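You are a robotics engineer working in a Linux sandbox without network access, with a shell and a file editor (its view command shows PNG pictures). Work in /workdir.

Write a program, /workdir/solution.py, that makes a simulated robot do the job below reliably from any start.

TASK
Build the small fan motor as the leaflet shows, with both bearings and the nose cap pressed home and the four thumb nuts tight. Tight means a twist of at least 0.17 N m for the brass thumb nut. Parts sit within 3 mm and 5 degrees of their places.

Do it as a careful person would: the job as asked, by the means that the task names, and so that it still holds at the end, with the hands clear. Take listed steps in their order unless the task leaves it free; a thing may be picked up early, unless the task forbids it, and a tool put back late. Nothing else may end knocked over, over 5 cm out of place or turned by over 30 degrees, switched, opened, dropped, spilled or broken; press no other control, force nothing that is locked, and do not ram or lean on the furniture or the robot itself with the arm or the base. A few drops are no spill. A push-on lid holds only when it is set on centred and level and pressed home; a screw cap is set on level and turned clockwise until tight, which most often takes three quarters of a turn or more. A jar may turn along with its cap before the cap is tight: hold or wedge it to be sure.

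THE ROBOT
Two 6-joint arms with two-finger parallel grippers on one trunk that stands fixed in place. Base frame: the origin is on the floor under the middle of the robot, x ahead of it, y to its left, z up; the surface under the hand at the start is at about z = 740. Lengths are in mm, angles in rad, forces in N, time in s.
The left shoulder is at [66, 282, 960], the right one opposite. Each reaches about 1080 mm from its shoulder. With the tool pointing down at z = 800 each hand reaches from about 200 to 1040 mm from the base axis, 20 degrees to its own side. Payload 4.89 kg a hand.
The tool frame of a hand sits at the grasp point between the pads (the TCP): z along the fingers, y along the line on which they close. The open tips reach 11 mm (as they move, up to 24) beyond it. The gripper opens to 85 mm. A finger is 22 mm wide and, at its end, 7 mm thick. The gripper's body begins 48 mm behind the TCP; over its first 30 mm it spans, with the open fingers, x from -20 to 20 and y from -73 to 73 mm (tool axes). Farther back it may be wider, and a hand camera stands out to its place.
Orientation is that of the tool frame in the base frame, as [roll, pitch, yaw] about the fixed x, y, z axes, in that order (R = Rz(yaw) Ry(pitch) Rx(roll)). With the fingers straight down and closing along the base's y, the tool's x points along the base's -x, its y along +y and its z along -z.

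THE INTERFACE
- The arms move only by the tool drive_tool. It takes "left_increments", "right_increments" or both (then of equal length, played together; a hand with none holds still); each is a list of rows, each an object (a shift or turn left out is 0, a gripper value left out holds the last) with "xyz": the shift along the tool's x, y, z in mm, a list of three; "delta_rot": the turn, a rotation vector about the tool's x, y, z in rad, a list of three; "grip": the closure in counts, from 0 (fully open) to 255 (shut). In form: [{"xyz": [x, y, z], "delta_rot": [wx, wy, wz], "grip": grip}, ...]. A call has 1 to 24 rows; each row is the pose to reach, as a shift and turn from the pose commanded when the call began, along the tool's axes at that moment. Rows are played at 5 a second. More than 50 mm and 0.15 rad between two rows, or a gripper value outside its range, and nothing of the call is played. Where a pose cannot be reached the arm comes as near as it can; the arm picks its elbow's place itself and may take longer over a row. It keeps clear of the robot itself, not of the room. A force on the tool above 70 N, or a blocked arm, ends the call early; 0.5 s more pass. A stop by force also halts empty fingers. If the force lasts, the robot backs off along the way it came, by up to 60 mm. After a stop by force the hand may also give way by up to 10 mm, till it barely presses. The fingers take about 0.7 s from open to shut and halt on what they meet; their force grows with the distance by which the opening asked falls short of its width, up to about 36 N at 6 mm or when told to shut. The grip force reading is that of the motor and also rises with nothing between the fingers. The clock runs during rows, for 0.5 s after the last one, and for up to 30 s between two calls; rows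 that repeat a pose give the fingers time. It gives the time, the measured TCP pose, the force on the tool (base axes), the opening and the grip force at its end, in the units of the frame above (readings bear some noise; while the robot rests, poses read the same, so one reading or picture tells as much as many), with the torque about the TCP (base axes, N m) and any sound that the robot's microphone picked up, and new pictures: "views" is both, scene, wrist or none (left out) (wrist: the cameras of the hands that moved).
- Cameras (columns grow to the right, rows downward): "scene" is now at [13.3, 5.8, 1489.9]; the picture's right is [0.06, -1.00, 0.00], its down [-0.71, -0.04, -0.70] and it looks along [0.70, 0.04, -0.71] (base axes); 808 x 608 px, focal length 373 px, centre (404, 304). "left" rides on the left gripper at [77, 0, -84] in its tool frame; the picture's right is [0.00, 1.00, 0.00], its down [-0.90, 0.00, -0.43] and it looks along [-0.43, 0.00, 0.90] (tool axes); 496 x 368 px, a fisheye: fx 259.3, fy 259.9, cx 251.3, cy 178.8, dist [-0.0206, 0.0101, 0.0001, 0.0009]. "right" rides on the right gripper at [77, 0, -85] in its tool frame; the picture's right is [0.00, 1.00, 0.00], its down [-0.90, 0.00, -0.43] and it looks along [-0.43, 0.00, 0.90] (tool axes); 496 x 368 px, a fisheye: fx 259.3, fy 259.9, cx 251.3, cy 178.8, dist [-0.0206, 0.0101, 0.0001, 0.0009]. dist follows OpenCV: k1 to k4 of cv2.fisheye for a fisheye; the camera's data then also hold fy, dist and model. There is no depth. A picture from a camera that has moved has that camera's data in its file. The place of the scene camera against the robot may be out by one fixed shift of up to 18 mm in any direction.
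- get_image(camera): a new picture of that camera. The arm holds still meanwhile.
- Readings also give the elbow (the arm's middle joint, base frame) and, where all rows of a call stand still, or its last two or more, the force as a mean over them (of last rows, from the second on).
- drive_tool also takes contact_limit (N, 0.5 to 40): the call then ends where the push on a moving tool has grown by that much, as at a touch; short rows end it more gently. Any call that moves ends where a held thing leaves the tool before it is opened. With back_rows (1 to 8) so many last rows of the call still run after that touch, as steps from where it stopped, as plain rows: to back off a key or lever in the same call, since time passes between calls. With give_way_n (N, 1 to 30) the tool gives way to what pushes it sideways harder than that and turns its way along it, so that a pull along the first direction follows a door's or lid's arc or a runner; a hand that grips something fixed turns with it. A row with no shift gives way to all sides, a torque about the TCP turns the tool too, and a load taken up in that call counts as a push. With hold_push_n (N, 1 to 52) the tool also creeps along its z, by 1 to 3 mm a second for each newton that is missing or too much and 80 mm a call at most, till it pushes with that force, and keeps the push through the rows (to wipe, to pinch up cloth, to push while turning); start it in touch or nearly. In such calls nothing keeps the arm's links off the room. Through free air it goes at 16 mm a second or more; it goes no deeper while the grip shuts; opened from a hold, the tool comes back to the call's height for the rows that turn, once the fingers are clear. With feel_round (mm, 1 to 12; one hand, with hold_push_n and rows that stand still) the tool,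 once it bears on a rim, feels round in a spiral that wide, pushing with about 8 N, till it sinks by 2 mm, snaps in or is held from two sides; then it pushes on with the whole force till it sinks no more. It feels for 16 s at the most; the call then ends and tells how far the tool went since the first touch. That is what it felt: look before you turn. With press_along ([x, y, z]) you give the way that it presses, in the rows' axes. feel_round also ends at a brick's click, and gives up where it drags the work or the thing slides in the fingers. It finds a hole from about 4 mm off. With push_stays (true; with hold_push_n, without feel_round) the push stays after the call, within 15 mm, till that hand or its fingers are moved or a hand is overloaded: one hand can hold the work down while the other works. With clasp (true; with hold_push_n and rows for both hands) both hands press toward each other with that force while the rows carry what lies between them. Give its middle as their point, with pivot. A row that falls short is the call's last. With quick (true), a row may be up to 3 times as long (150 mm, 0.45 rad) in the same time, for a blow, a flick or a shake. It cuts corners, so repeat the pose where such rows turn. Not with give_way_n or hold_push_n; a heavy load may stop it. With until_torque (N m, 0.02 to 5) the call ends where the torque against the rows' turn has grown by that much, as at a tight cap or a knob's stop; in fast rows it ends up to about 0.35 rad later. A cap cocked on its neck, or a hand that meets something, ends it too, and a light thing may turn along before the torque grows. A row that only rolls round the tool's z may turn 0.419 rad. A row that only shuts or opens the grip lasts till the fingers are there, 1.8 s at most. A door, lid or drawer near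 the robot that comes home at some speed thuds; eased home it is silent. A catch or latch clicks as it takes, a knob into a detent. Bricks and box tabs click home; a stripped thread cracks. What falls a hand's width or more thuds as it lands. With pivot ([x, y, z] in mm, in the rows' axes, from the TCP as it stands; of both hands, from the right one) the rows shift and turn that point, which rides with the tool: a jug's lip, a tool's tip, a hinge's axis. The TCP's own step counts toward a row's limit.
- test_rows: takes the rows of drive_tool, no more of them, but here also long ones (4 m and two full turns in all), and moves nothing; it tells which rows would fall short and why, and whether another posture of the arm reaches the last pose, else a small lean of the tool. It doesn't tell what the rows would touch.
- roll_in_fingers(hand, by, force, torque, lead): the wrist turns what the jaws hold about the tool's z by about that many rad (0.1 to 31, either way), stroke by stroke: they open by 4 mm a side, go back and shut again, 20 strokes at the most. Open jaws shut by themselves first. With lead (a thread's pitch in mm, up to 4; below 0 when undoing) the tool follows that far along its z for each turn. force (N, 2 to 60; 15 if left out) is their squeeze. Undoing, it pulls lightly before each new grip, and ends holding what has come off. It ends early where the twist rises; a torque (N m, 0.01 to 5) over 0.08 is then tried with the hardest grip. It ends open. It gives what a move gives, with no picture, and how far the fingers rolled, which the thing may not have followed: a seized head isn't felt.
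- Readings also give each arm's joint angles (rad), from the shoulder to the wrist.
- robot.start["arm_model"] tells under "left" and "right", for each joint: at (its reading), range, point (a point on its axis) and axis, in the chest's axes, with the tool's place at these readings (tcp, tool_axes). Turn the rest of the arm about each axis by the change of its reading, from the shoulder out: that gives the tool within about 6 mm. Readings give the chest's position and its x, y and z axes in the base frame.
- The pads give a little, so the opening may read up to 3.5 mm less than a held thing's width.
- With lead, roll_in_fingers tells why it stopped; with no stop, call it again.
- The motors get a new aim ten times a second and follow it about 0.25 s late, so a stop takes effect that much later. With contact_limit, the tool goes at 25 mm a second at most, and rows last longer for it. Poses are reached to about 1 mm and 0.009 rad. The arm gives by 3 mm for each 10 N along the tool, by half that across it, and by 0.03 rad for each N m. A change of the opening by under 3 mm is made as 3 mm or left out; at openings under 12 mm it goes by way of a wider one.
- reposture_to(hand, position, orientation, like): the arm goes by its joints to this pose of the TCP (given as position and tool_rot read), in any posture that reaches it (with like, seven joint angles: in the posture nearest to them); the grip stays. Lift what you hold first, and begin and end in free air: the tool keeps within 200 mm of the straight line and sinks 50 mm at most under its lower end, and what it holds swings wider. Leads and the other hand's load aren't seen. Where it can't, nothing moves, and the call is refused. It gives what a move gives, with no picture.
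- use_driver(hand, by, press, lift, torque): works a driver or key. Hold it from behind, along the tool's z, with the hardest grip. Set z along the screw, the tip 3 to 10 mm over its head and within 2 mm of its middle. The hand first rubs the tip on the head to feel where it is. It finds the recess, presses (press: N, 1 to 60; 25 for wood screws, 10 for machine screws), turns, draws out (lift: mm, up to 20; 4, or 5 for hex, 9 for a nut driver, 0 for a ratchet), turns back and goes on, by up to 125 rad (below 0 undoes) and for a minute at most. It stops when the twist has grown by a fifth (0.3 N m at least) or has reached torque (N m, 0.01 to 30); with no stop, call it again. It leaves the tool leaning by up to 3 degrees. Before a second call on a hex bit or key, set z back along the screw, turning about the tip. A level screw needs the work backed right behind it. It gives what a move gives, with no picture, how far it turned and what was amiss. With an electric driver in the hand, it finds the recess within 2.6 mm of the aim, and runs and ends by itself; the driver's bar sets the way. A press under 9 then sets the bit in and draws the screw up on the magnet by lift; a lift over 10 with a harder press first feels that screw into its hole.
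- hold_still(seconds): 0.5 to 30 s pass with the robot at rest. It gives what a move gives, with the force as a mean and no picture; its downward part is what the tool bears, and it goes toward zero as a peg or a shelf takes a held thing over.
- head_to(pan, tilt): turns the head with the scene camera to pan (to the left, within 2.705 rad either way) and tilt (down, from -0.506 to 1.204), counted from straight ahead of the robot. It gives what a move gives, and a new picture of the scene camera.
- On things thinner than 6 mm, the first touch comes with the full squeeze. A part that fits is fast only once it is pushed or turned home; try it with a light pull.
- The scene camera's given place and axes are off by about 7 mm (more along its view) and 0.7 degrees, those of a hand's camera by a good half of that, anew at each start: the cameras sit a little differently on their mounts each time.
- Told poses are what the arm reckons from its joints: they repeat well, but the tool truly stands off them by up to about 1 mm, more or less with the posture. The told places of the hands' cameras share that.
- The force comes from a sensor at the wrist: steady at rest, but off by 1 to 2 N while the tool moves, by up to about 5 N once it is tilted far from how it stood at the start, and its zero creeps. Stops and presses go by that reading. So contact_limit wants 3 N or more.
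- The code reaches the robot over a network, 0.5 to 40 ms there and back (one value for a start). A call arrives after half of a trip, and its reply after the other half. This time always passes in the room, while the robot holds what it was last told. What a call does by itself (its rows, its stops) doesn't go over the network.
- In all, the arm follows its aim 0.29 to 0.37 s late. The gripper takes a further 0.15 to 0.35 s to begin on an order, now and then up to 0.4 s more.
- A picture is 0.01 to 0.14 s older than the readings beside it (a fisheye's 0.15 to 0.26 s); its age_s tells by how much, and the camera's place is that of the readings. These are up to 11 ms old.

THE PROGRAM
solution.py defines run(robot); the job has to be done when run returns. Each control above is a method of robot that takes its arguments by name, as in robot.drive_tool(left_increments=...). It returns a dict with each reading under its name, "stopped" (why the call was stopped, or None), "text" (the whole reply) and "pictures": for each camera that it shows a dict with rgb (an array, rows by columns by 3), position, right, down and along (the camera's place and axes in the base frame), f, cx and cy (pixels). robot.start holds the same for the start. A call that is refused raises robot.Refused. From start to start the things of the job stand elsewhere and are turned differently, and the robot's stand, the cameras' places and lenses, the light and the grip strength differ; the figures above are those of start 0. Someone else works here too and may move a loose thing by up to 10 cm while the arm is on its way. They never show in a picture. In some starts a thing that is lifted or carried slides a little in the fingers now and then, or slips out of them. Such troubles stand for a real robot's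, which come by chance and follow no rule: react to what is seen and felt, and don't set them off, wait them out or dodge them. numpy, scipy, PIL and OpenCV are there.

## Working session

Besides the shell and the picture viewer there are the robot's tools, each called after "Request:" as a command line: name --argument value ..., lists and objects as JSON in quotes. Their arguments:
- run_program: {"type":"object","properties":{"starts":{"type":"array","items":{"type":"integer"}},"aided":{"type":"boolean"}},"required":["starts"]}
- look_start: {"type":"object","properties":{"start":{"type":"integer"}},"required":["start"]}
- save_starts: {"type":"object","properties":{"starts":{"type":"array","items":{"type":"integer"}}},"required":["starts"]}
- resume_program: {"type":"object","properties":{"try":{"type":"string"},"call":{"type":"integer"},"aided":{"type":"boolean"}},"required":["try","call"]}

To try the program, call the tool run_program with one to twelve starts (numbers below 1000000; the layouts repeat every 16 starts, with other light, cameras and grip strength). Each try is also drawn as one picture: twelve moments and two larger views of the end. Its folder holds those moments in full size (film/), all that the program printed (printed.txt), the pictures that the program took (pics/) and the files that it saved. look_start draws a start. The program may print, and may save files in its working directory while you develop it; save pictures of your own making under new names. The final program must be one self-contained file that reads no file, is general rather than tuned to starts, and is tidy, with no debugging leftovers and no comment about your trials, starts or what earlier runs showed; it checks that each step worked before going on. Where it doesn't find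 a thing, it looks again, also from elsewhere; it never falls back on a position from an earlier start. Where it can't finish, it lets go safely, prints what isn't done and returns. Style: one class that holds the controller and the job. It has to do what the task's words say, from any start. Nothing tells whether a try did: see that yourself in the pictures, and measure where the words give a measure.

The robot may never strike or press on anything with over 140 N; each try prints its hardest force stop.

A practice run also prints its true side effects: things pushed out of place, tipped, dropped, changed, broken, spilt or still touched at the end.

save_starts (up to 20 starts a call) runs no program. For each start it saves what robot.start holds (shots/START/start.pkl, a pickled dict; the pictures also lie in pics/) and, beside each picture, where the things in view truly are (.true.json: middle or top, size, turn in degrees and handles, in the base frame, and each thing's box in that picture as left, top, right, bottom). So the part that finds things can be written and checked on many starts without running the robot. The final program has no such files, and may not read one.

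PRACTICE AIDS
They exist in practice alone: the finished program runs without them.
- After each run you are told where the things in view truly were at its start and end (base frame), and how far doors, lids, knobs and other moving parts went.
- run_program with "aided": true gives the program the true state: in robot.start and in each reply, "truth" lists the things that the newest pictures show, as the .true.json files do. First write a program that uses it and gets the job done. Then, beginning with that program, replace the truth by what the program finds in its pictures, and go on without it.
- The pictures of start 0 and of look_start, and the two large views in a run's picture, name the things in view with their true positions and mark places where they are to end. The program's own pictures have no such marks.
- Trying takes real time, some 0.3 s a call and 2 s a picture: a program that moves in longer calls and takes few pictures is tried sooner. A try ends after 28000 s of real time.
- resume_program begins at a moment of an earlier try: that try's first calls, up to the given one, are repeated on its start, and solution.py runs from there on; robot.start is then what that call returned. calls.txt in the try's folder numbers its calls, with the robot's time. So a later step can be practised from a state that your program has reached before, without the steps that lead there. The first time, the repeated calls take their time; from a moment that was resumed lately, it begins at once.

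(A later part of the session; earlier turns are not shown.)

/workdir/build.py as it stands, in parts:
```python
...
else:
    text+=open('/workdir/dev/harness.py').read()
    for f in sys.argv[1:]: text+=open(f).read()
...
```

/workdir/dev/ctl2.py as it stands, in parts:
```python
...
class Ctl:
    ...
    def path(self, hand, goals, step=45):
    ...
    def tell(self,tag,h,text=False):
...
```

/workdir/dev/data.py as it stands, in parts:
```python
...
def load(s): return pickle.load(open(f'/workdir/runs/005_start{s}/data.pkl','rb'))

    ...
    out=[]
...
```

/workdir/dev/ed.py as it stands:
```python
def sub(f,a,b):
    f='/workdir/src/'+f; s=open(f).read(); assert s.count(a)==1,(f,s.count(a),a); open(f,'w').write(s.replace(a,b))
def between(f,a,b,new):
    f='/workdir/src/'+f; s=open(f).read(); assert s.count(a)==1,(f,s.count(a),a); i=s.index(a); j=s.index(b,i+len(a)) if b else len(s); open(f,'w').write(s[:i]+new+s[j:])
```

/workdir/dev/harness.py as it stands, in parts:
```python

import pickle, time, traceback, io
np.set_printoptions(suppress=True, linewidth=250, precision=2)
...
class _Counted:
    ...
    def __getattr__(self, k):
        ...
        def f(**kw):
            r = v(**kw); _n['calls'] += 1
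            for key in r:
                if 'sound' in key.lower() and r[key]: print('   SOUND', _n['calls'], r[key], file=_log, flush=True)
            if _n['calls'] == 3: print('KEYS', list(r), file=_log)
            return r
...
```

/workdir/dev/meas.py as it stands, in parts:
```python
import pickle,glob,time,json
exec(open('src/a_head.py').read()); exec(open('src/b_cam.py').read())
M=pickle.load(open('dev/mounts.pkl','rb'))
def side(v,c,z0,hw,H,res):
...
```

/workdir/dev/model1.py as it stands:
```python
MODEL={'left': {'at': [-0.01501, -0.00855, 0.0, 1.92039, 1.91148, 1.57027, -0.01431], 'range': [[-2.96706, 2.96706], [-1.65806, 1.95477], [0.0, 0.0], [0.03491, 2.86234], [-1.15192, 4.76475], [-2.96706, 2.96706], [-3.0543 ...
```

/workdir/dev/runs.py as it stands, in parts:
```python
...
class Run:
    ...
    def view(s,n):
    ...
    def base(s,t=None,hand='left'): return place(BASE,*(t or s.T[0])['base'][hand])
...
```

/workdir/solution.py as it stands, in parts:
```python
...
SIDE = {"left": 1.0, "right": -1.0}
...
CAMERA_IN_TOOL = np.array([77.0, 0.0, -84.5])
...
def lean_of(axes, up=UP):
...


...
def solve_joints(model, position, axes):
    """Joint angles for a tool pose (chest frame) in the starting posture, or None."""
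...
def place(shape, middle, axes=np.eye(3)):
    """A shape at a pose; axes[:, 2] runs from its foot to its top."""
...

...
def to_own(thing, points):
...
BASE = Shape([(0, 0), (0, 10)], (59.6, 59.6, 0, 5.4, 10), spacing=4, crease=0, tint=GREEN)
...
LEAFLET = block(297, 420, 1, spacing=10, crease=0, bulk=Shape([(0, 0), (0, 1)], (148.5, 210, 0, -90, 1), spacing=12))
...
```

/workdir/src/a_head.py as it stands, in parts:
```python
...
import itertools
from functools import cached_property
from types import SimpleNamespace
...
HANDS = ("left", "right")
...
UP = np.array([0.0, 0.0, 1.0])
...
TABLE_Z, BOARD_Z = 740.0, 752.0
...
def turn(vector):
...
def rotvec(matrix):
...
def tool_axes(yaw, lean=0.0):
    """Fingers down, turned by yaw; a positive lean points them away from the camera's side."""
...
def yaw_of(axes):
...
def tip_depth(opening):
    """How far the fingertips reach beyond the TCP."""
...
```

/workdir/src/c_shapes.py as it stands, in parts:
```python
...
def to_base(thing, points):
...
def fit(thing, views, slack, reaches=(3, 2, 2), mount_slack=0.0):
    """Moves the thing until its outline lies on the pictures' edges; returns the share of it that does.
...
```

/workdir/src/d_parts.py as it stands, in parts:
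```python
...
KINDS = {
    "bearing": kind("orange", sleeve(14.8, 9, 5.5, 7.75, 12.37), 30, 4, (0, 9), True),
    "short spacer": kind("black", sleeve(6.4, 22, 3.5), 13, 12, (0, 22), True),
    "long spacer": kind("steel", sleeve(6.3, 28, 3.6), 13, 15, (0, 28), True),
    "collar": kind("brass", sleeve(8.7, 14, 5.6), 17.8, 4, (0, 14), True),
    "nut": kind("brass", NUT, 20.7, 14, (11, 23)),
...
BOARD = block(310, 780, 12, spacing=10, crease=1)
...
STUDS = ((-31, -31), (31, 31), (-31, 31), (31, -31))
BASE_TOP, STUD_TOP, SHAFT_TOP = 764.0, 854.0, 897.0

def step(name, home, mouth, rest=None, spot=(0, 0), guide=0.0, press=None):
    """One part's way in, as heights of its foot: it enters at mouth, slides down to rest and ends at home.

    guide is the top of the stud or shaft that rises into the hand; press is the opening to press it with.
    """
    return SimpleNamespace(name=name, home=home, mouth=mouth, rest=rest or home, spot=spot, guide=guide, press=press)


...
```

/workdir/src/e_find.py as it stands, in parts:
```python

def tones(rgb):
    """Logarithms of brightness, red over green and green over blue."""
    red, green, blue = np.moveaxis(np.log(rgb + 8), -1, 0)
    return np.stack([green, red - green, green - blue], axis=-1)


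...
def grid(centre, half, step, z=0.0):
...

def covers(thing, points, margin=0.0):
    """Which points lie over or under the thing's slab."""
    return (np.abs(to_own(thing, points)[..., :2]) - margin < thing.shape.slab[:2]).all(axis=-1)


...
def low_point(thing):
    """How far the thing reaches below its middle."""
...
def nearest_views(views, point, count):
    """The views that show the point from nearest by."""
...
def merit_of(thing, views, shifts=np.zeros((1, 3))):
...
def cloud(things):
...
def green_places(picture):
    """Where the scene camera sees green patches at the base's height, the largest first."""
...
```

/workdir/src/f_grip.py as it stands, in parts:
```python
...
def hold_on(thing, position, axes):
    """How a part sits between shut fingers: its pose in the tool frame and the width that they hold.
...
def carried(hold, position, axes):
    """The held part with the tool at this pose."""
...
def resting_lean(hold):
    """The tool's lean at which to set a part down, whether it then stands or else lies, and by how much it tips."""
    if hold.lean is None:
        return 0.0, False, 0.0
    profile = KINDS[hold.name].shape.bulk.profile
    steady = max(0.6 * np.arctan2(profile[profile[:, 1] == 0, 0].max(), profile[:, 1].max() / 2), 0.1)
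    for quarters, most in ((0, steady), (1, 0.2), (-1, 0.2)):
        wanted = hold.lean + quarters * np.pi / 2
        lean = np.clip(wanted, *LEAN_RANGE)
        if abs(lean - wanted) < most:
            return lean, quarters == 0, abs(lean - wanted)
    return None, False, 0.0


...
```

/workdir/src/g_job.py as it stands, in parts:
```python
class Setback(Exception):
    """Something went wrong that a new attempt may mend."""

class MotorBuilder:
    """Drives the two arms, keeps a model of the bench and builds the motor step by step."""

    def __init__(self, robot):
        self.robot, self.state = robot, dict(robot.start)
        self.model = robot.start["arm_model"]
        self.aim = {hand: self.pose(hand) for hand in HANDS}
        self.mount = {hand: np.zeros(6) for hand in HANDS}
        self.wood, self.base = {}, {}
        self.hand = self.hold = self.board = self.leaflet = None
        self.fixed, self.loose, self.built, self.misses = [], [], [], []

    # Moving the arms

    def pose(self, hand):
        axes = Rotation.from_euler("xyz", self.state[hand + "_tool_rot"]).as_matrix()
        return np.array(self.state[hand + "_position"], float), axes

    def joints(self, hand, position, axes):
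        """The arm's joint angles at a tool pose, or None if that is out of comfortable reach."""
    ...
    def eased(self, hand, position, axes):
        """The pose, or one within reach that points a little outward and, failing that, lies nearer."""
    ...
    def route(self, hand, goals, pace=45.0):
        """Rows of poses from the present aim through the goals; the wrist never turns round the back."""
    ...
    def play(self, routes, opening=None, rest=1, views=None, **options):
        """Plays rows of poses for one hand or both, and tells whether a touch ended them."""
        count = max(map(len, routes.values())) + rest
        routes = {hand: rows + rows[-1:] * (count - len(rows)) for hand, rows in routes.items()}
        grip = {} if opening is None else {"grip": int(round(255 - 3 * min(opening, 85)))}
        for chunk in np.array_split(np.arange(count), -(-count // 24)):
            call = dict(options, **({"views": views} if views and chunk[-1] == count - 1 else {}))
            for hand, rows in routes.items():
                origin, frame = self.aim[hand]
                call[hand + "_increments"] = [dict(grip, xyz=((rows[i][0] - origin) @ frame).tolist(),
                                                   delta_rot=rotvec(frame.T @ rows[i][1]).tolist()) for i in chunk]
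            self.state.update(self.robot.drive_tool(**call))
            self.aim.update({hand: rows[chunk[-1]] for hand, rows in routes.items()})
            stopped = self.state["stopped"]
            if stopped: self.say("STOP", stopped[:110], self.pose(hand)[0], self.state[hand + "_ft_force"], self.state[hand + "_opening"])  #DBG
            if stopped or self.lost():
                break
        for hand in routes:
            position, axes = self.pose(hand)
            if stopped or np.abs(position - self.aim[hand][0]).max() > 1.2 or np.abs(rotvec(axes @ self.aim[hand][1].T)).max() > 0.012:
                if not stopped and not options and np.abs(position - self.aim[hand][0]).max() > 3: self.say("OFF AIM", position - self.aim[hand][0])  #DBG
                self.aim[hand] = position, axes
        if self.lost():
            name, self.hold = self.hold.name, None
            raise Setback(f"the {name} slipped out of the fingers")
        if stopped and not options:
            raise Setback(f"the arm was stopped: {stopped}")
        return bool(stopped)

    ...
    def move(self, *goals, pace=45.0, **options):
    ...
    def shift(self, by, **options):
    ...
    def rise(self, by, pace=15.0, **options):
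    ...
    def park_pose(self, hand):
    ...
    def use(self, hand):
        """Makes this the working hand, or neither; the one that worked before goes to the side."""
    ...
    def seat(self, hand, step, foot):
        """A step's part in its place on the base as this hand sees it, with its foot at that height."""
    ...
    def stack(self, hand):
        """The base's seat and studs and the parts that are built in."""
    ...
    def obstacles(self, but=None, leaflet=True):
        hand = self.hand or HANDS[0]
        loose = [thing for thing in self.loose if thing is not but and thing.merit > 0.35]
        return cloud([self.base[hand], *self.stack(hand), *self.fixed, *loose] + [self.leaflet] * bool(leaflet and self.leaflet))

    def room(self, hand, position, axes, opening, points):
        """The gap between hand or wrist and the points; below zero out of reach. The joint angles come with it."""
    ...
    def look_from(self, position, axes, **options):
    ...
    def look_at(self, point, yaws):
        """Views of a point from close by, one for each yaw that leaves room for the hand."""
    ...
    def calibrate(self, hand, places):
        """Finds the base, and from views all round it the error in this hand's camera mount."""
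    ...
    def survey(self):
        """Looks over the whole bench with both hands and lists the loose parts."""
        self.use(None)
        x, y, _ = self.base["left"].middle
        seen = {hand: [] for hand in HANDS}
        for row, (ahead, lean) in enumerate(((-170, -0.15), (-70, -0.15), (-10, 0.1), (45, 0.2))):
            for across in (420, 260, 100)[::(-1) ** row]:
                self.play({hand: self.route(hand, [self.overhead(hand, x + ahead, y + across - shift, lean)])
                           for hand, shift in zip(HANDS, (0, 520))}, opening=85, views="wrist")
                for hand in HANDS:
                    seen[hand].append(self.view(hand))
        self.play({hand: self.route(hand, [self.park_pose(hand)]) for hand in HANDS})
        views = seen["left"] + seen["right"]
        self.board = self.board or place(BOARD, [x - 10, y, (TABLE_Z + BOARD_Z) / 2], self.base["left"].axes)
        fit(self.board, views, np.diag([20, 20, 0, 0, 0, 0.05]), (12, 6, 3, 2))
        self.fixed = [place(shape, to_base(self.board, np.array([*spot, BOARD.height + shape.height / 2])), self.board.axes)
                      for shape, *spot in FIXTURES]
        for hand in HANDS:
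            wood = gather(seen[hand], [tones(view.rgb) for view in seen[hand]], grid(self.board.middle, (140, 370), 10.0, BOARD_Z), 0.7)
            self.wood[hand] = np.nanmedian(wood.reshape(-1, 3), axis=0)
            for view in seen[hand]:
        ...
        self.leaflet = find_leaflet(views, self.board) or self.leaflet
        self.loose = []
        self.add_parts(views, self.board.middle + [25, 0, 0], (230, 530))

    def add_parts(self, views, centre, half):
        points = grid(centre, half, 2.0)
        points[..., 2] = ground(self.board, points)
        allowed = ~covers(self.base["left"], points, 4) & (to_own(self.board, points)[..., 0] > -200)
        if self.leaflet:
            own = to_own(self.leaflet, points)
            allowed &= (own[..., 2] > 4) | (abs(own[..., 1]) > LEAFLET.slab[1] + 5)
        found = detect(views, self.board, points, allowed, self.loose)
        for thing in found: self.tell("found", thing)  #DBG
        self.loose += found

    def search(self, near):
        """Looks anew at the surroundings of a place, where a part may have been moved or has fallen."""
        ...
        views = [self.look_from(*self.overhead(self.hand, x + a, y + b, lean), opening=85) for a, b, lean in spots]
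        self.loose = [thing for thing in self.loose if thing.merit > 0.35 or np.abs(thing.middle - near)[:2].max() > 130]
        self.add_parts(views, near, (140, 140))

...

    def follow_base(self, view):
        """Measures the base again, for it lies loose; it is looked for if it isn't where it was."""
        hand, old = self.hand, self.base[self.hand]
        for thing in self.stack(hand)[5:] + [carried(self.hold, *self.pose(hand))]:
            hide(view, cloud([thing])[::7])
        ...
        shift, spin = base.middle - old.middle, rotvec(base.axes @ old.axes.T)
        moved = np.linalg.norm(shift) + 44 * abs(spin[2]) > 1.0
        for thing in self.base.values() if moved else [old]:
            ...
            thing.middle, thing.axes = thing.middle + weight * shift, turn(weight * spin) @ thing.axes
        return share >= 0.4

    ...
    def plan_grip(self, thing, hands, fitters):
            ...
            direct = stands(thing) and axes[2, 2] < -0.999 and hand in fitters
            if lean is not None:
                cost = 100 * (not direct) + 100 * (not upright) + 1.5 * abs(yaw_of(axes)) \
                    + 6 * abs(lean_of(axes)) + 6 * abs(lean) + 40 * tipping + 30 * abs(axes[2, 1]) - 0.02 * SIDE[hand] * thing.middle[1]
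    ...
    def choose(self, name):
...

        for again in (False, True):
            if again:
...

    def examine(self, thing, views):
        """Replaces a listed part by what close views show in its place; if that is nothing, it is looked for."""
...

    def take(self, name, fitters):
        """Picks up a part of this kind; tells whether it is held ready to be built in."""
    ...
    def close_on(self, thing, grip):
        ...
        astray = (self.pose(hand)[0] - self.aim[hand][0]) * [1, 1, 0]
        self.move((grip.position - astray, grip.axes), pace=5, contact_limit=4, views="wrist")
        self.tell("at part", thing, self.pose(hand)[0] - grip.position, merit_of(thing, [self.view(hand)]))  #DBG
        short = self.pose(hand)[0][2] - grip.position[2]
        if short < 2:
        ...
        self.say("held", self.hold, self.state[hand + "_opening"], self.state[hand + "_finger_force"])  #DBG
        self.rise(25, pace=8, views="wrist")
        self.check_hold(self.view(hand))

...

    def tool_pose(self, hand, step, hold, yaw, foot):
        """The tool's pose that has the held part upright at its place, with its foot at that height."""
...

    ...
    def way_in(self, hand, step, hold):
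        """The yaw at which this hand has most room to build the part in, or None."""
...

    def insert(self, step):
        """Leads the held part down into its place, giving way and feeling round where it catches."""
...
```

View /workdir/m0.png

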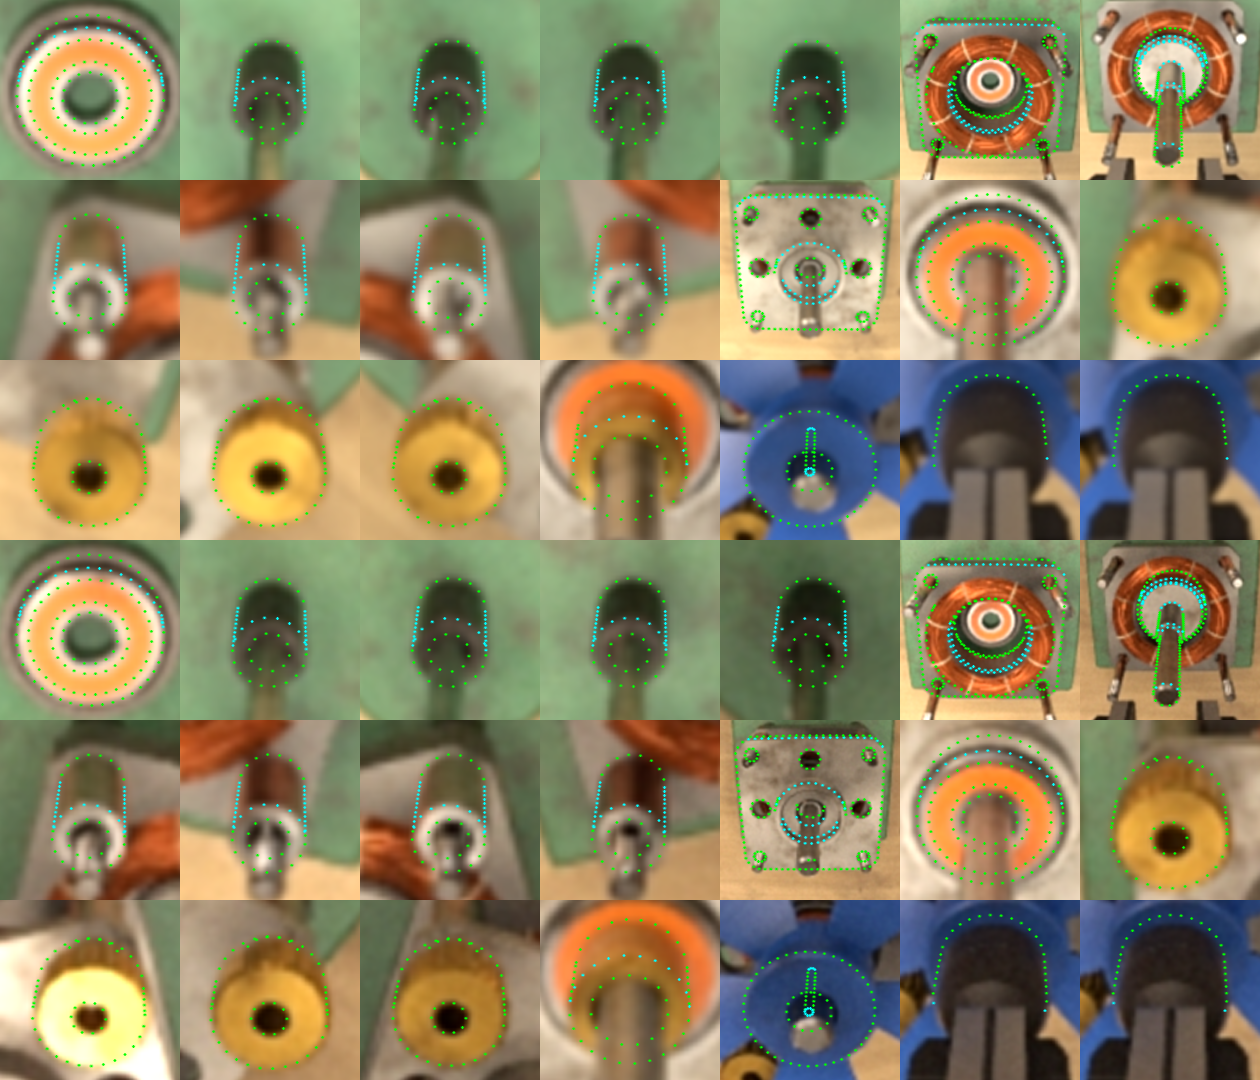

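```bash
cd /workdir/dev; cat >> ../src/f_grip.py <<'E'


def seen_hold(hold, position, axes, view):
    """The held part where the view shows it, for it may have slid or tipped between the pads."""
    moves = grid((0, 0), (10, 10), 1.0)[..., [0, 2, 1]].reshape(-1, 3)
    trials = []
    for tip in np.linspace(-0.6, 0.6, 13):
        thing = carried(hold, position, axes)
        thing.axes = turn(axes[:, 1] * tip) @ thing.axes
        merits = merit_of(thing, [view], moves @ axes.T) - 0.006 * np.linalg.norm(moves, axis=1) - 0.1 * abs(tip)
        thing.middle += axes @ moves[merits.argmax()]
        thing.merit = merits.max()
        trials.append(thing)
    thing = max(trials, key=lambda thing: thing.merit)
    fit(thing, [view], block_diag(axes[:, ::2], axes[:, 1:2] * 0.05), (2, 2))
    thing.merit = merit_of(thing, [view])[0]
    return thing
E
cat > u7.py <<'E'
from runs import *
rng=np.random.default_rng(0); res={}
for run in sys.argv[1:]:
    r=Run(run)
    for t in r.T:
        if t['tag']=='carried':
            v=r.view(t['n']); p,ax=v.pose; hold=SimpleNamespace(**t['hold']); true=carried(hold,p,ax)
            for k in range(3):
                h=SimpleNamespace(**t['hold'])
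                if k:
                    h.middle=h.middle+[rng.normal()*2.5,0,rng.normal()*3]; h.axes=turn([0,rng.normal()*0.15,0])@h.axes
                th=seen_hold(h,p,ax,v)
                foot=(to_base(th,np.zeros(3))-to_base(true,np.zeros(3)))@ax
                res.setdefault((t['name'],k>0),[]).append([foot[0],foot[2],rotvec(th.axes@true.axes.T)@ax[:,1],th.merit])
for k,e in sorted(res.items()):
    e=np.array(e); print(k,len(e),'rms',np.sqrt((e[:,:3]**2).mean(0)),'max',abs(e[:,:3]).max(0),'merit',e[:,3].min().round(2))
E
python3 u7.py 012_start2 012_start6 012_start14
```

```text
('bearing', False) 10 rms [0.49 0.48 0.01] max [1.08 0.9  0.02] merit 0.63
('bearing', True) 20 rms [0.93 1.05 0.02] max [2.45 2.49 0.05] merit 0.63
('cap', False) 4 rms [1.46 1.05 0.11] max [1.78 1.92 0.17] merit 0.39
('cap', True) 8 rms [1.55 1.7  0.13] max [2.01 3.98 0.21] merit 0.39
('collar', False) 4 rms [0.61 0.71 0.04] max [1.03 1.05 0.05] merit 0.32
('collar', True) 8 rms [1.21 2.38 0.11] max [2.5 5.3 0.3] merit 0.31
('fan', False) 4 rms [0.43 0.63 0.01] max [0.6  0.97 0.01] merit 0.19
('fan', True) 8 rms [1.77 1.79 0.04] max [2.87 3.83 0.11] merit 0.18
('long spacer', False) 17 rms [1.37 2.33 0.09] max [3.18 6.24 0.3 ] merit 0.23
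('long spacer', True) 34 rms [2.17 3.61 0.17] max [ 5.7  10.65  0.8 ] merit 0.17
('nut', False) 17 rms [1.11 1.35 0.02] max [2.42 2.79 0.07] merit 0.38
('nut', True) 34 rms [1.71 2.5  0.03] max [3.34 5.04 0.06] merit 0.39
('plate', False) 4 rms [1.17 0.61 0.02] max [1.61 0.85 0.03] merit 0.43
('plate', True) 8 rms [1.24 0.5  0.02] max [1.77 0.8  0.03] merit 0.42
('rotor', False) 4 rms [1.25 0.99 0.01] max [1.97 1.18 0.02] merit 0.5
('rotor', True) 8 rms [3.67 1.17 0.09] max [9.41 1.59 0.23] merit 0.47
('short spacer', False) 25 rms [1.51 1.94 0.02] max [3.89 4.89 0.06] merit 0.26
('short spacer', True) 50 rms [1.92 2.75 0.17] max [4.25 5.62 0.84] merit 0.27
('stator', False) 6 rms [0.72 0.55 0.  ] max [1.3  0.89 0.01] merit 0.57
('stator', True) 12 rms [0.96 0.84 0.02] max [1.58 1.69 0.06] merit 0.49
```

```bash
cd /workdir/dev; python3 - <<'E'
from ed import *
between('f_grip.py','def seen_hold',None,'''def seen_hold(hold, position, axes, view):
    """The held part where the view shows it, for it may have slid or tipped between the pads."""
    moves = grid((0, 0), (10, 10), 1.0)[..., [0, 2, 1]].reshape(-1, 3)
    trials = []
    for tip in np.linspace(-0.6, 0.6, 13):
        thing = carried(hold, position, axes)
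        thing.axes = turn(axes[:, 1] * tip) @ thing.axes
        merits = merit_of(thing, [view], moves @ axes.T) - np.abs(moves) @ [0.012, 0, 0.005] - 0.15 * abs(tip)
        thing.middle += axes @ moves[merits.argmax()]
        thing.merit = merits.max()
        trials.append(thing)
    near, far = carried(hold, position, axes), max(trials, key=lambda thing: thing.merit)
    for thing, reaches in ((near, (4, 3, 2)), (far, (2, 2))):
        fit(thing, [view], block_diag(axes[:, ::2], axes[:, 1:2] * 0.03), reaches)
        thing.merit = merit_of(thing, [view])[0]
    return far if far.merit > near.merit + 0.08 else near
''')
E
python3 u7.py 012_start2 012_start6 012_start14
```

```text
('bearing', False) 10 rms [0.29 0.25 0.01] max [0.62 0.49 0.01] merit 0.63
('bearing', True) 20 rms [1.38 1.63 0.03] max [2.77 3.27 0.09] merit 0.61
('cap', False) 4 rms [0.68 0.2  0.01] max [0.93 0.28 0.01] merit 0.34
('cap', True) 8 rms [1.11 1.55 0.15] max [2.07 3.38 0.22] merit 0.32
('collar', False) 4 rms [0.15 0.13 0.01] max [0.26 0.18 0.01] merit 0.29
('collar', True) 8 rms [1.24 2.52 0.18] max [2.63 4.24 0.32] merit 0.32
('fan', False) 4 rms [0.13 0.25 0.01] max [0.22 0.4  0.01] merit 0.18
('fan', True) 8 rms [2.18 2.12 0.07] max [3.98 4.88 0.11] merit 0.17
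('long spacer', False) 17 rms [0.4  0.2  0.01] max [0.7  0.57 0.03] merit 0.2
('long spacer', True) 34 rms [1.71 2.75 0.07] max [4.25 7.38 0.25] merit 0.11
('nut', False) 17 rms [0.4  0.19 0.  ] max [0.68 0.48 0.01] merit 0.37
('nut', True) 34 rms [1.7  2.41 0.04] max [3.94 5.88 0.09] merit 0.4
('plate', False) 4 rms [1.16 0.52 0.01] max [1.64 0.75 0.02] merit 0.43
('plate', True) 8 rms [1.1  0.64 0.03] max [1.72 0.99 0.07] merit 0.37
('rotor', False) 4 rms [1.05 0.32 0.01] max [1.62 0.47 0.02] merit 0.49
('rotor', True) 8 rms [1.26 0.78 0.02] max [2.38 1.6  0.03] merit 0.49
('short spacer', False) 25 rms [0.44 0.18 0.01] max [0.83 0.36 0.02] merit 0.21
('short spacer', True) 50 rms [1.94 2.78 0.06] max [4.95 7.42 0.18] merit 0.23
('stator', False) 6 rms [0.72 0.5  0.  ] max [1.32 0.84 0.01] merit 0.57
('stator', True) 12 rms [2.05 1.56 0.03] max [6.24 4.64 0.07] merit 0.41
```

```bash
cd /workdir/dev; python3 - <<'E'
from ed import *
G='g_job.py'
between('d_parts.py','def step(',None,'''def step(name, home, mouth, sight, rest=None, spot=(0, 0), guide=0.0, press=None):
    """One part's way in, as heights of its foot: it enters at mouth, slides down to rest and ends at home.

    sight is the least merit with which it shows there, guide the top of the stud or shaft that rises into the hand,
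    and press the opening to press it with.
    """
    return SimpleNamespace(name=name, home=home, mouth=mouth, sight=sight, rest=rest or home, spot=spot, guide=guide,
                           press=press)


STEPS = [
    step("bearing", 769, 776, 0.45, 772, press=0),
    *[step("short spacer", 764, STUD_TOP, 0.22, spot=stud, guide=STUD_TOP) for stud in STUDS],
    step("stator", 775, 843.5, 0.38),
    step("rotor", 770, 788, 0.35),
    *[step("long spacer", 802, STUD_TOP, 0.22, spot=stud, guide=STUD_TOP) for stud in STUDS],
    step("plate", 830, STUD_TOP, 0.35, guide=SHAFT_TOP),
    step("bearing", 841, SHAFT_TOP, 0.38, 844, guide=SHAFT_TOP, press=14),
    *[step("nut", 836, STUD_TOP, 0.35, 842, spot=stud, guide=STUD_TOP) for stud in STUDS],
    step("collar", 850, SHAFT_TOP, 0.28, guide=SHAFT_TOP),
    step("fan", 864, SHAFT_TOP, 0.16, guide=SHAFT_TOP),
    step("cap", 887, SHAFT_TOP, 0.25, 888.5, press=0),
]
''')
sub('f_grip.py','''    return None, False, 0.0
''','''    return 0.0, False, np.inf
''')
sub(G,'''            if lean is not None:
                cost =''','''            if tipping < 1:
                cost =''')
sub(G,'''class MotorBuilder:''','''class DeadEnd(Exception):
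    """The job cannot go on."""


class MotorBuilder:''')
sub(G,'''        self.fixed, self.loose, self.built, self.misses = [], [], [], []
''','''        self.fixed, self.loose, self.built, self.misses, self.flaws = [], [], [], [], []
        self.survey_shifts = itertools.cycle(((0, 0, 0), (-30, 45, 0), (-15, -45, 0)))
''')
sub(G,'''            self.state.update(self.robot.drive_tool(**call))
''','''            self.command("drive_tool", **call)
''')
sub(G,'''    def pose(self, hand):''','''    def command(self, control, **arguments):
        try:
            self.state.update(getattr(self.robot, control)(**arguments))
        except self.robot.Refused as refusal:
            raise Setback(f"a move was refused: {refusal}") from None

    def pose(self, hand):''')
sub(G,'''        x, y, _ = self.base["left"].middle
        seen = {hand''','''        x, y, _ = self.base["left"].middle + next(self.survey_shifts)
        seen = {hand''')
sub(G,'''        self.loose = []
        self.add_parts(views, self.board.middle''','''        self.add_parts(views, self.board.middle''')
between(G,'    def add_parts(','        points = grid(centre','''    def add_parts(self, views, centre, half):
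        """Brings the list of loose parts up to date for a rectangle that the views show."""
        def stays(thing):
            near = nearest_views(views, thing.middle, 4)
            if len(near) < 3 or (np.abs(thing.middle - centre)[:2] > half).any():
                return True
            return thing.merit > SURE and merit_of(thing, near, NUDGES).max() > 0.3

        self.loose = list(filter(stays, self.loose))
''')
sub(G,'''        self.loose = [thing for thing in self.loose if thing.merit > 0.35 or np.abs(thing.middle - near)[:2].max() > 130]
''','')
sub(G,'thing.merit > 0.35]','thing.merit > SURE]')
sub('e_find.py','''def tones(rgb):''','''def tones(rgb):''')
sub('e_find.py','''def covers(thing''','''NUDGES = grid((0, 0), (1, 1), 1.0).reshape(-1, 3)


def covers(thing''')
sub('d_parts.py','''GREEN = ''','''SURE = 0.35
GREEN = ''')
sub(G,'''    def follow_base(self, view):''','''    def lacking(self, merit=SURE):
        """The kinds of which fewer are known to lie about than are still needed."""
        known = Counter(thing.name for thing in self.loose if thing.merit > merit)
        return Counter(step.name for step in STEPS[len(self.built):]) - known

    def follow_base(self, view):''')
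sub('a_head.py','from functools import','from collections import Counter\nfrom functools import')
sub(G,'''        for thing in self.stack(hand)[5:] + [carried(self.hold, *self.pose(hand))]:''','''        for thing in self.stack(hand)[5:] + ([carried(self.hold, *self.pose(hand))] if self.hold else []):''')
between(G,'        moved = np.linalg.norm(shift) + 44','        return share >= 0.4','''        moved = np.linalg.norm(shift) + 44 * abs(spin[2]) > 1.5
        for thing in self.base.values() if moved else [old]:
            weight = 1.0 if moved else 0.65
            thing.middle, thing.axes = thing.middle + weight * shift, turn(weight * spin) @ thing.axes
''')
between(G,'        for again in (False, True):','    def examine','''        for surveys in range(3):
            if surveys:
                self.survey()
            things = [thing for thing in self.loose if thing.name == name]
            if things and (surveys or max(map(trust, things)) > 0.3):
                return max(things, key=trust)
        raise DeadEnd(f"no {name} was found")

''')
sub(G,'''pace=5, contact_limit=4, views="wrist")
        self.tell("at part", thing, self.pose(hand)[0] - grip.position, merit_of(thing, [self.view(hand)]))  #DBG
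''','''pace=5, contact_limit=4)
        self.tell("at part", thing, self.pose(hand)[0] - grip.position)  #DBG
''')
between(G,'        self.rise(25, pace=8, views="wrist")','    def tool_pose','''        self.rise(25, pace=8)
        self.state.update(self.robot.get_image(camera=hand)); self.check_hold(self.view(hand), False)  #DBG

    def check_hold(self, view, note=True):
        """Takes note of how the part sits in the fingers; tells whether it has about kept its place."""
        position, axes = self.pose(self.hand)
        self.tell("carried", carried(self.hold, position, axes))  #DBG
        thing = seen_hold(self.hold, position, axes, view)
        hold = hold_on(thing, position, axes)
        slide, tip = np.linalg.norm(hold.middle - self.hold.middle), np.linalg.norm(rotvec(hold.axes @ self.hold.axes.T))
        self.say("hold" if slide < 2.5 and tip < 0.08 else "SLID", self.hold.name, hold.middle - self.hold.middle, tip, thing.merit)  #DBG
        if not note: return  #DBG
        if slide > 1.0 or tip > 0.035:
            self.hold = hold
        return slide < 2.5 and tip < 0.08

    def let_go(self):
        width, self.hold = self.hold.width, None
        self.shift(0, opening=width + 10, rest=2)

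    def free_place(self, fitters):
        """A free spot on the board in reach of one of these hands, and the tool's pose that has the held part on it."""
        hand, hold, points = self.hand, self.hold, self.obstacles()
        lean, upright, _ = resting_lean(hold)
        spots = to_base(self.board, grid((0, 0), (135, 360), 15.0, BOARD.height).reshape(-1, 3))
        inset = (BOARD.slab[:2] - np.abs(to_own(self.board, spots)[:, :2])).min(axis=1)
        shape = KINDS[hold.name].shape.bulk
        free = np.minimum(cKDTree(points[:, :2]).query(spots[:, :2])[0], inset + 15)
        free -= max(shape.reach, shape.height / 2 * (not upright))
        cost = 2 * np.maximum(45 - free, 0) + 0.1 * np.linalg.norm(spots - self.aim[hand][0], axis=1) + 0.15 * spots[:, 0]
        opening = min(hold.width + 10, 85)
        for spot in spots[np.argsort(cost)][free[np.argsort(cost)] > 14]:
            arms = (self.joints(other, spot + UP * (shape.height + 60), tool_axes(0)) for other in fitters)
            if not any(joints is not None and joints[3] > 0.5 for joints in arms):
                continue
            for yaw in (0, 0.5, -0.5, 1, -1, 1.5, -1.5)[:7 if upright else 5]:
                axes = tool_axes(yaw, lean)
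                thing = carried(hold, np.zeros(3), axes)
                position = spot + UP * low_point(thing) - thing.middle
                if min(self.room(hand, position + UP * up, axes, opening, points)[0] for up in (0, 30)) > 10:
                    self.say("put down", spot, yaw, lean, upright)  #DBG
                    return spot, position, axes
        raise DeadEnd("there is no free place on the board")

    def put_down(self, fitters):
        """Sets the held part on the board, upright if it can be."""
        for _ in range(3):
            spot, position, axes = self.free_place(fitters)
            if self.check_hold(self.look_from(position + UP * 25, axes)):
                break
        self.move((position - UP * 12, axes), pace=2.5, contact_limit=3)
        thing = carried(self.hold, *self.pose(self.hand))
        self.tell("down", thing, self.pose(self.hand)[0] - position)  #DBG
        if resting_lean(self.hold)[1]:
            thing.axes = turn(UP * (yaw_of(axes) + self.hold.twist))
        thing.middle[2], thing.merit = spot[2] + low_point(thing), 1.0
        self.let_go()
        self.loose.append(thing)
        self.rise(45)

    # Building a part in

''')
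between(G,'    def insert(self, step):',None,'''    def stack_top(self):
        return cloud(self.stack(self.hand))[:, 2].max()

    def line_up(self, step):
        """Brings the held part over its place, measuring it and the base until both have kept still."""
        hand = self.hand
        for _ in range(4):
            yaw = self.way_in(hand, step, self.hold)
            if yaw is None:
                raise Setback(f"the {step.name} cannot be brought in as it is held")
            view = self.look_from(*self.eased(hand, *self.tool_pose(hand, step, self.hold, yaw, self.stack_top() + 12)))
            steady = self.check_hold(view)
            if not steady and step.name != "rotor":
                raise Setback(f"the {step.name} has slid in the fingers")
            if self.follow_base(view) and steady:
                break
        self.move(self.eased(hand, *self.tool_pose(hand, step, self.hold, yaw, self.stack_top() + 8)), pace=8, rest=0)
        self.move(self.tool_pose(hand, step, self.hold, yaw, step.mouth + 5), pace=5, contact_limit=5)
        aside = (self.seat(hand, step, 0).middle - self.foot()) * [1, 1, 0]
        self.tell("mouth", carried(self.hold, *self.pose(hand)), aside, yaw)  #DBG
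        self.shift(aside * (self.foot()[2] < step.mouth + 8), rest=0)

    def lower(self, step):
        """Leads the held part down, giving way and feeling round where it catches; tells whether it went in."""
        lowest, felt, last = self.lowest(step, self.hold), False, np.inf
        for _ in range(8):
            self.shift(UP * (lowest - 4 * (lowest == step.rest) - self.foot()[2]), pace=3, contact_limit=5)
            foot = self.foot()[2]
            self.say("lowered", foot, lowest, self.state[self.hand + "_ft_force"])  #DBG
            if foot < lowest + 2.2:
                return True
            if foot < last - 1.5:
                self.shift(np.clip(0.15 * np.array(self.state[self.hand + "_ft_force"]), -0.8, 0.8) * [1, 1, 0] + UP * 1.5)
            elif felt:
                break
            else:
                self.shift(0, rest=4, hold_push_n=10, feel_round=4, press_along=(-self.aim[self.hand][1][2]).tolist())
                self.say("FELT", self.foot(), re.findall("first touch: [^\\n]*", self.state["text"]))  #DBG
                felt = True
            last = foot
        return self.foot()[2] < step.mouth - 14

    def insert(self, step):
        for _ in range(2):
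            self.line_up(step)
            if self.lower(step):
                return self.let_go()
            self.say("NOT IN")  #DBG
            self.rise(self.stack_top() + 12 - self.foot()[2], pace=6)
        raise Setback(f"the {step.name} does not go in")

    def centred(self, step, tips, opening):
        """The tool's pose over the middle of a step's place, with the fingertips at that height."""
        middle = self.seat(self.hand, step, 0).middle
        return np.r_[middle[:2], tips + tip_depth(opening)], tool_axes(yaw_of(self.aim[self.hand][1]))

    def press(self, step):
        """Presses a push fit with the fingertips; tells whether it is home."""
        top = step.home + KINDS[step.name].shape.height
        self.shift(UP * (top + 12 + tip_depth(step.press) - self.aim[self.hand][0][2]), pace=8, rest=0)
        self.move(self.centred(step, top + 12, step.press), pace=8)
        self.shift(0, opening=step.press, rest=3)
        for most in (38, 50):
            if not self.move(self.centred(step, top - 4, step.press), pace=3, contact_limit=5):
                return False
            for force in (20, most):
                self.shift(0, rest=7, hold_push_n=force)
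                self.say("press", force, self.pose(self.hand)[0][2] - tip_depth(step.press) - top, self.state[self.hand + "_ft_force"])  #DBG
            proud = self.pose(self.hand)[0][2] - tip_depth(step.press) - top
            self.shift(UP * 24, pace=6)
            if proud < 1.0:
                break
        return abs(proud) < 2.5

    def tighten(self, step):
        """Runs a thumb nut down its stud; tells whether it came tight at the end of its thread."""
        hand, part, rolled = self.hand, KINDS[step.name], 0.0
        self.move(self.centred(step, step.rest + part.tip, part.width), pace=3)
        for _ in range(7):
            self.command("roll_in_fingers", hand=hand, by=30, force=15, torque=0.25, lead=1.0)
            self.aim[hand] = self.pose(hand)
            self.say("roll", self.state.get("fingers rolled"), self.state.get("strokes"), self.pose(hand)[0], self.state[hand + "_joint angles"][-1], self.state["stopped"])  #DBG
            rolled += self.state["fingers rolled"]
            if "torque" in (self.state["stopped"] or "") and rolled > 25:
                return True
        return False

    def confirm(self, step):
        """Tells whether the part shows in its place; if it turns up elsewhere, its step is open again."""
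        def shows(view):
            thing = self.seat(self.hand, step, step.home)
            self.tell("confirm", thing, merit_of(thing, [view], NUDGES).max())  #DBG
            return merit_of(thing, [view], NUDGES).max() > step.sight

        self.rise(self.stack_top() + 40 - self.aim[self.hand][0][2], views="wrist")
        if shows(self.view(self.hand)):
            return True
        self.say("LOOK AGAIN")  #DBG
        middle = self.seat(self.hand, step, step.home).middle
        views = self.look_at(middle, (-1.0, 1.0))
        if views:
            self.follow_base(views[-1])
        if any(map(shows, views)):
            return True
        self.search(middle)
        self.built.pop()
        if step.name not in self.lacking(0.45):
            raise Setback(f"the {step.name} has not stayed in its place")
        self.built.append(step)
        return False

    # The job

    def attempt(self, step):
        """Tries one step; tells whether it is done or the part has only been set down in a better way."""
        fitters = self.fitters(step)
        if not fitters:
            raise DeadEnd(f"neither hand reaches the place of the {step.name}")
        if not self.take(step.name, fitters):
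            self.put_down(fitters)
            return False
        self.insert(step)
        self.built.append(step)
        fast = self.tighten(step) if step.name == "nut" else step.press is None or self.press(step)
        if not self.confirm(step):
            self.flaws.append(f"a {step.name} is not seen in its place")
        if not fast:
            self.flaws.append(f"a {step.name} is not {'tight' if step.name == 'nut' else 'pressed home'}")
        return True

    def recover(self, step, setback):
        """Frees the working hand after a setback and looks for a part that has fallen."""
        if self.hold:
            self.put_down(self.fitters(step) or HANDS)
        elif "slipped" in str(setback):
            near = self.pose(self.hand)[0]
            self.shift(0, opening=KINDS[step.name].width + 10, rest=2)
            self.rise(30)
            self.search(near)

    def carry_out(self, step):
        """Attempts a step until it is done."""
        setback, done = None, len(self.built) + 1
        for _ in range(14):
            self.say("=== STEP", done - 1, step.name)  #DBG
            try:
                if setback:
                    last, setback = setback, None
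                    self.recover(step, last)
                if self.attempt(step):
                    return
            except Setback as trouble:
                self.say("SETBACK", trouble)  #DBG
                setback = trouble
                if len(self.built) == done:
                    self.flaws.append(f"a {step.name} is in but not checked, for {trouble}")
                    return self.rise(self.stack_top() + 40 - self.aim[self.hand][0][2])
        raise DeadEnd(setback or f"the {step.name} could not be set upright")

    def prepare(self):
        """Clears the view, finds the base, calibrates both hands' cameras on it and surveys the bench."""
        self.play({hand: self.route(hand, [self.park_pose(hand)]) for hand in HANDS}, opening=85, views="scene")
        places = green_places(self.state["pictures"]["scene"])[:2]
        places += [np.array([x, 0.0, BOARD_Z]) for x in (700, 580, 820)]
        for hand in HANDS:
            self.calibrate(hand, [base.middle for base in self.base.values()] + places)
        self.survey()
        if self.lacking():
            self.say("LACKING", self.lacking())  #DBG
            self.survey()

    def withdraw(self):
        """Sets down what is held and takes the working hand to the side."""
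        try:
            if self.hold:
                self.put_down(HANDS)
            self.use(None)
        except (Setback, DeadEnd) as trouble:
            self.flaws.append(f"the hands are not clear, for {trouble}")

    def work(self):
        try:
            self.prepare()
            for step in STEPS[len(self.built):]:
                self.carry_out(step)
        except (Setback, DeadEnd) as trouble:
            self.flaws.append(f"{trouble}; still to be built in: " + ", ".join(step.name for step in STEPS[len(self.built):]))
        self.withdraw()
        print("Not done: " + "; ".join(self.flaws) if self.flaws else "The motor is built.")


def run(robot):
    MotorBuilder(robot).work()
''')
s=open('harness.py').read()
s=s.replace("import pickle, time,","import re, pickle, time,").replace("if 'sound' in key.lower() and r[key]","if key == 'heard' and r[key]")
open('harness.py','w').write(s)
E
cd ..; python3 build.py; python3 -m pyflakes solution.py 2>/dev/null | head; grep -n "get_image" dev/*.py | head -3; cat dev/t15.py
```

```text
1600 lines
dev/base.py:39:        r = s.robot.get_image(camera=cam)
dev/ctl2.py:141:            self.note(self.robot.get_image(camera=h))
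dev/e5.py:28:    c.note(robot.get_image(camera='scene'))
from data import *
from model1 import MODEL
D={**pickle.load(open('D0.pkl','rb')),**pickle.load(open('D1.pkl','rb'))}
def builder(s):
    st={'arm_model':MODEL,'chest position':[.1,.1,959.9],'chest axes':np.eye(3).tolist()}
    for h in HANDS: st.update({h+'_position':[500,SIDE[h]*470,990],h+'_tool_rot':[np.pi,0,np.pi],h+'_joint angles':[0]*7})
    B=MotorBuilder(SimpleNamespace(start=st)); d=D[s]
    B.base={h:place(BASE,[*d['b'],757]) for h in HANDS}; B.board=place(BOARD,*d['board']); B.leaflet=place(LEAFLET,*d['lf'])
    B.fixed=[place(sh,to_base(B.board,np.array([*sp,12+sh.height/2])),B.board.axes) for sh,*sp in FIXTURES]
    for n,m,a,me in d['T']:
        t=place(KINDS[n].shape,m,a); t.name=n; t.merit=me; B.loose.append(t)
    return B
if __name__=='__main__':
  for s in STARTS[int(sys.argv[1])::2]:
    B=builder(s); t0=time.time(); txt=f'== {s} {D[s]["b"].round()} '; F=''
    for st in STEPS:
        f=B.fitters(st); F+=''.join(h[0] for h in f)+' '
        c=[t for t in B.loose if t.name==st.name]
        if not c: txt+=f'\n  NO {st.name}'; B.built.append(st); continue
        t=max(c,key=lambda t:t.merit); g=B.plan_grip(t,HANDS,f)
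        if g is None: txt+=f'\n  NOGRIP {st.name} {t.middle.round()} tilt {np.degrees(tilt_of(t)):.0f}'
        elif (not g.direct and not stands(t)) or g.info[0]<6 or abs(lean_of(g.axes))>.1:
            h=hold_on(t,g.position,g.axes)
            txt+=f'\n  {st.name} {t.middle.round()} tilt {np.degrees(tilt_of(t)):.0f} {g.hand} d={g.direct} yaw {yaw_of(g.axes):.2f} lean {lean_of(g.axes):.2f}->{resting_lean(h)[0]:.2f} {resting_lean(h)[1]} tip {resting_lean(h)[2]:.2f} roll {g.axes[2,1]:.2f} w{g.opening:.0f} {np.array(g.info)}'
        elif not g.direct: F=F[:-1]+'* '
        B.forget(t); B.built.append(st)
    print(txt,'\n ',F,round(time.time()-t0),'s',flush=True)
```

```bash
cd /workdir/dev; cat > mock.py <<'E'
"""Control-flow smoke test: kinematic robot, stubbed vision, random troubles."""
import sys,os,copy,pickle,re
import numpy as np
src=open('/workdir/solution.py').read()
os.chdir('/tmp'); exec(compile(src,'solution.py','exec'))
sys.path.insert(0,'/workdir/dev')
from model1 import MODEL
D={**pickle.load(open('/workdir/dev/D0.pkl','rb')),**pickle.load(open('/workdir/dev/D1.pkl','rb'))}
s=int(sys.argv[1]); P=float(sys.argv[2]); rng=np.random.default_rng(s+int(sys.argv[3]) if len(sys.argv)>3 else s); d=D[s]
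PIC=pickle.load(open('/workdir/runs/012_start6/views.pkl','rb'))['pic']; PIC['rgb']=cv2.imdecode(PIC['rgb'],1)
def mk(n,m,a,me=0.7):
    t=place(KINDS[n].shape,m,a); t.name=n; t.merit=me; return t
WORLD=[mk(*t) for t in d['T'] if t[3]>0.37]
class Refused(Exception): pass
class Robot:
    Refused=Refused
    def __init__(r):
        r.pose={h:[np.array([640,SIDE[h]*280,1020.]),tool_axes(0)] for h in HANDS}; r.open={h:85. for h in HANDS}; r.t=0; r.held=None; r.rolled=0
        r.start=dict(r.read(None),arm_model=MODEL)
    def read(r,stopped):
        o={'chest position':[.1,.1,959.9],'chest axes':np.eye(3).tolist(),'time_s':r.t,'stopped':stopped,'text':'','pictures':{'scene':None}}
        for h in HANDS:
            p,a=r.pose[h]
            o.update({h+'_position':p.tolist(),h+'_tool_rot':Rotation.from_matrix(a).as_euler('xyz').tolist(),h+'_joint angles':[0]*6+[SIDE[h]*yaw_of(a)],h+'_opening':r.open[h],h+'_ft_force':[0,0,0],h+'_finger_force':0})
            o['pictures'][h]=dict(PIC,position=(p+a@CAMERA_IN_TOOL).tolist(),right=(a@[0,1,0]).tolist(),down=(a@[-.9,0,-.43]).tolist(),along=(a@[-.43,0,.9]).tolist())
        return o
    def get_image(r,camera): return {'pictures':r.read(None)['pictures']}
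    def hold_still(r,seconds): return r.read(None)
    def drive_tool(r,views=None,contact_limit=None,**kw):
        stopped=None
        for h in HANDS:
            rows=kw.get(h+'_increments')
            if not rows: continue
            assert 1<=len(rows)<=24
            p0,a0=r.pose[h]; lp,la=p0,a0
            for row in rows:
                p=p0+a0@row['xyz']; a=a0@turn(row['delta_rot'])
                assert np.linalg.norm(p-lp)<=50 and np.linalg.norm(rotvec(a@la.T))<=0.15,(p-lp,rotvec(a@la.T))
                lp,la=p,a; r.pose[h]=[p,a]; r.t+=0.2
                if B.joints(h,p,a) is None and solve_joints(MODEL[h],p-[0,0,960],a) is None: print('UNREACHABLE',p,yaw_of(a),lean_of(a))
                if 'grip' in row:
                    assert 0<=row['grip']<=255
                    o=85-row['grip']/3
                    if r.held and o>r.held[1]:
                        t=carried(r.held[2],p,a); t.merit=.7; r.held=None
                        if np.abs(t.middle[:2]-d['b']).max()>60:
                            if abs(t.axes[2,2])>0.9: t.axes=turn(np.cross(t.axes[:,2],UP*np.sign(t.axes[2,2])))@t.axes
                            WORLD.append(t)
                    if o==0 and not r.held:
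                        for t in WORLD:
                            if np.linalg.norm((t.middle-p)[:2])<45 and abs(((t.middle-p)@a)[1])<2:
                                H=hold_on(t,p,a); r.held=(h,H.width,H); WORLD[:]=[u for u in WORLD if u is not t]; break
                    r.open[h]=r.held[1] if r.held and r.held[0]==h else o
                if r.held and not contact_limit and rng.random()<P/60 and np.abs(p[:2]-d['b']).max()>90 and r.held[2].name!='rotor':
                    t=mk(r.held[2].name,[p[0],p[1],0],np.eye(3)); t.middle[2]=752+low_point(t); WORLD.append(t); r.held=None; r.open[h]=0
                    return r.read('the held thing left the tool')
                if contact_limit:
                    if r.held and carried(r.held[2],p,a).middle[2]-low_point(carried(r.held[2],p,a))<752 or rng.random()<P/25: stopped='touch'
                    if not r.held and r.open[h]<15 and B.built and p[2]-tip_depth(r.open[h])<B.built[-1].home+KINDS[B.built[-1].name].shape.height+1: stopped='touch'
                    if stopped: break
        return r.read(stopped)
    def roll_in_fingers(r,**kw):
        r.rolled+=1; return dict(r.read('the twist at the wrist rose to the torque asked for' if r.rolled%3==0 else None),**{'fingers rolled':13.,'strokes':5})
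green_places=lambda pic:[np.r_[d['b'],762]]
guess_base=lambda views,near:place(BASE,[*d['b'],757])
def fit(thing,views,*a):
    if thing.shape is BOARD: thing.middle,thing.axes=d['board']
    return 0.9 if rng.random()>P/4 or thing.shape is not BASE else 0.35
find_leaflet=lambda v,b:place(LEAFLET,*d['lf'])
def detect(views,board,points,allowed,known):
    lo,hi=points.reshape(-1,3).min(0),points.reshape(-1,3).max(0)
    return [mk(t.name,t.middle,t.axes,t.merit) for t in WORLD if (t.middle[:2]>lo[:2]).all() and (t.middle[:2]<hi[:2]).all() and all(np.linalg.norm(k.middle-t.middle)>8 for k in known)]
def merit_of(thing,views,shifts=np.zeros((1,3))):
    there=any(np.linalg.norm(t.middle-thing.middle)<12 for t in WORLD) or (np.abs(thing.middle[:2]-d['b']).max()<40 and rng.random()>P/2)
    return np.full(len(shifts),0.7*there)
def identify(names,xy,span,views,board):
    t=min(WORLD,key=lambda t:np.linalg.norm((t.middle-xy)[:2]))
    return mk(t.name,t.middle,t.axes,0.7) if np.linalg.norm((t.middle-xy)[:2])<14 else mk(names[0],xy,np.eye(3),0.1)
def seen_hold(hold,p,a,view):
    H=R.held[2]
    if rng.random()<P/3: H.middle=H.middle+[rng.normal()*2,0,3*rng.random()]; H.axes=turn([0,rng.normal()*.1,0])@H.axes
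    t=carried(H,p,a); t.merit=.5; return t
B=None; R=Robot(); B=MotorBuilder(R); B.keep=lambda *a:None
B.work(); print('t',R.t)
E
export OMP_NUM_THREADS=1 OPENBLAS_NUM_THREADS=1
(time python3 mock.py 21 0.5) 2>&1 | tail -20 & (python3 mock.py 19 0.0 2>&1 | tail); wait
```

```text
The motor is built.
t 747.2000000000329
UNREACHABLE [694.38 303.28 904.79] -0.35741606189831354 0.23038434535681007
UNREACHABLE [689.94 296.91 895.25] -0.45137908900874274 0.19732459465008972
UNREACHABLE [685.51 290.55 885.71] -0.5446124127243555 0.1643672247961163
UNREACHABLE [681.08 284.19 876.17] -0.6371217799437143 0.13147996195928793
UNREACHABLE [676.64 277.82 866.62] -0.7289119331841712 0.0986309114632142
The motor is built.
t 1092.2000000001112

real	0m57.999s
user	0m55.805s
sys	0m1.903s
```

```bash
cd /workdir/dev; export OMP_NUM_THREADS=1 OPENBLAS_NUM_THREADS=1
(for s in 16 23 24; do python3 mock.py $s 0.6 2>&1 | grep -v UNREACH | tail -8; done) & (for s in 27 28 29; do python3 mock.py $s 0.6 2>&1 | grep -v UNREACH | tail -8; done); wait
```

```text
  File "/workdir/dev/mock.py", line 84, in <module>
    B.work(); print('t',R.t)
    ~~~~~~^^
  File "solution.py", line 1547, in work
  File "solution.py", line 1512, in carry_out
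  File "solution.py", line 1481, in attempt
  File "solution.py", line 1226, in take
TypeError: tuple indices must be integers or slices, not numpy.bool
The motor is built.
t 1237.6000000001443
Not done: a nut is not seen in its place
t 1206.8000000001373
Not done: no nut was found; still to be built in: nut, collar, fan, cap
t 1092.0000000001112
Not done: a long spacer is not seen in its place
t 1024.800000000096
The motor is built.
t 1179.600000000131
```

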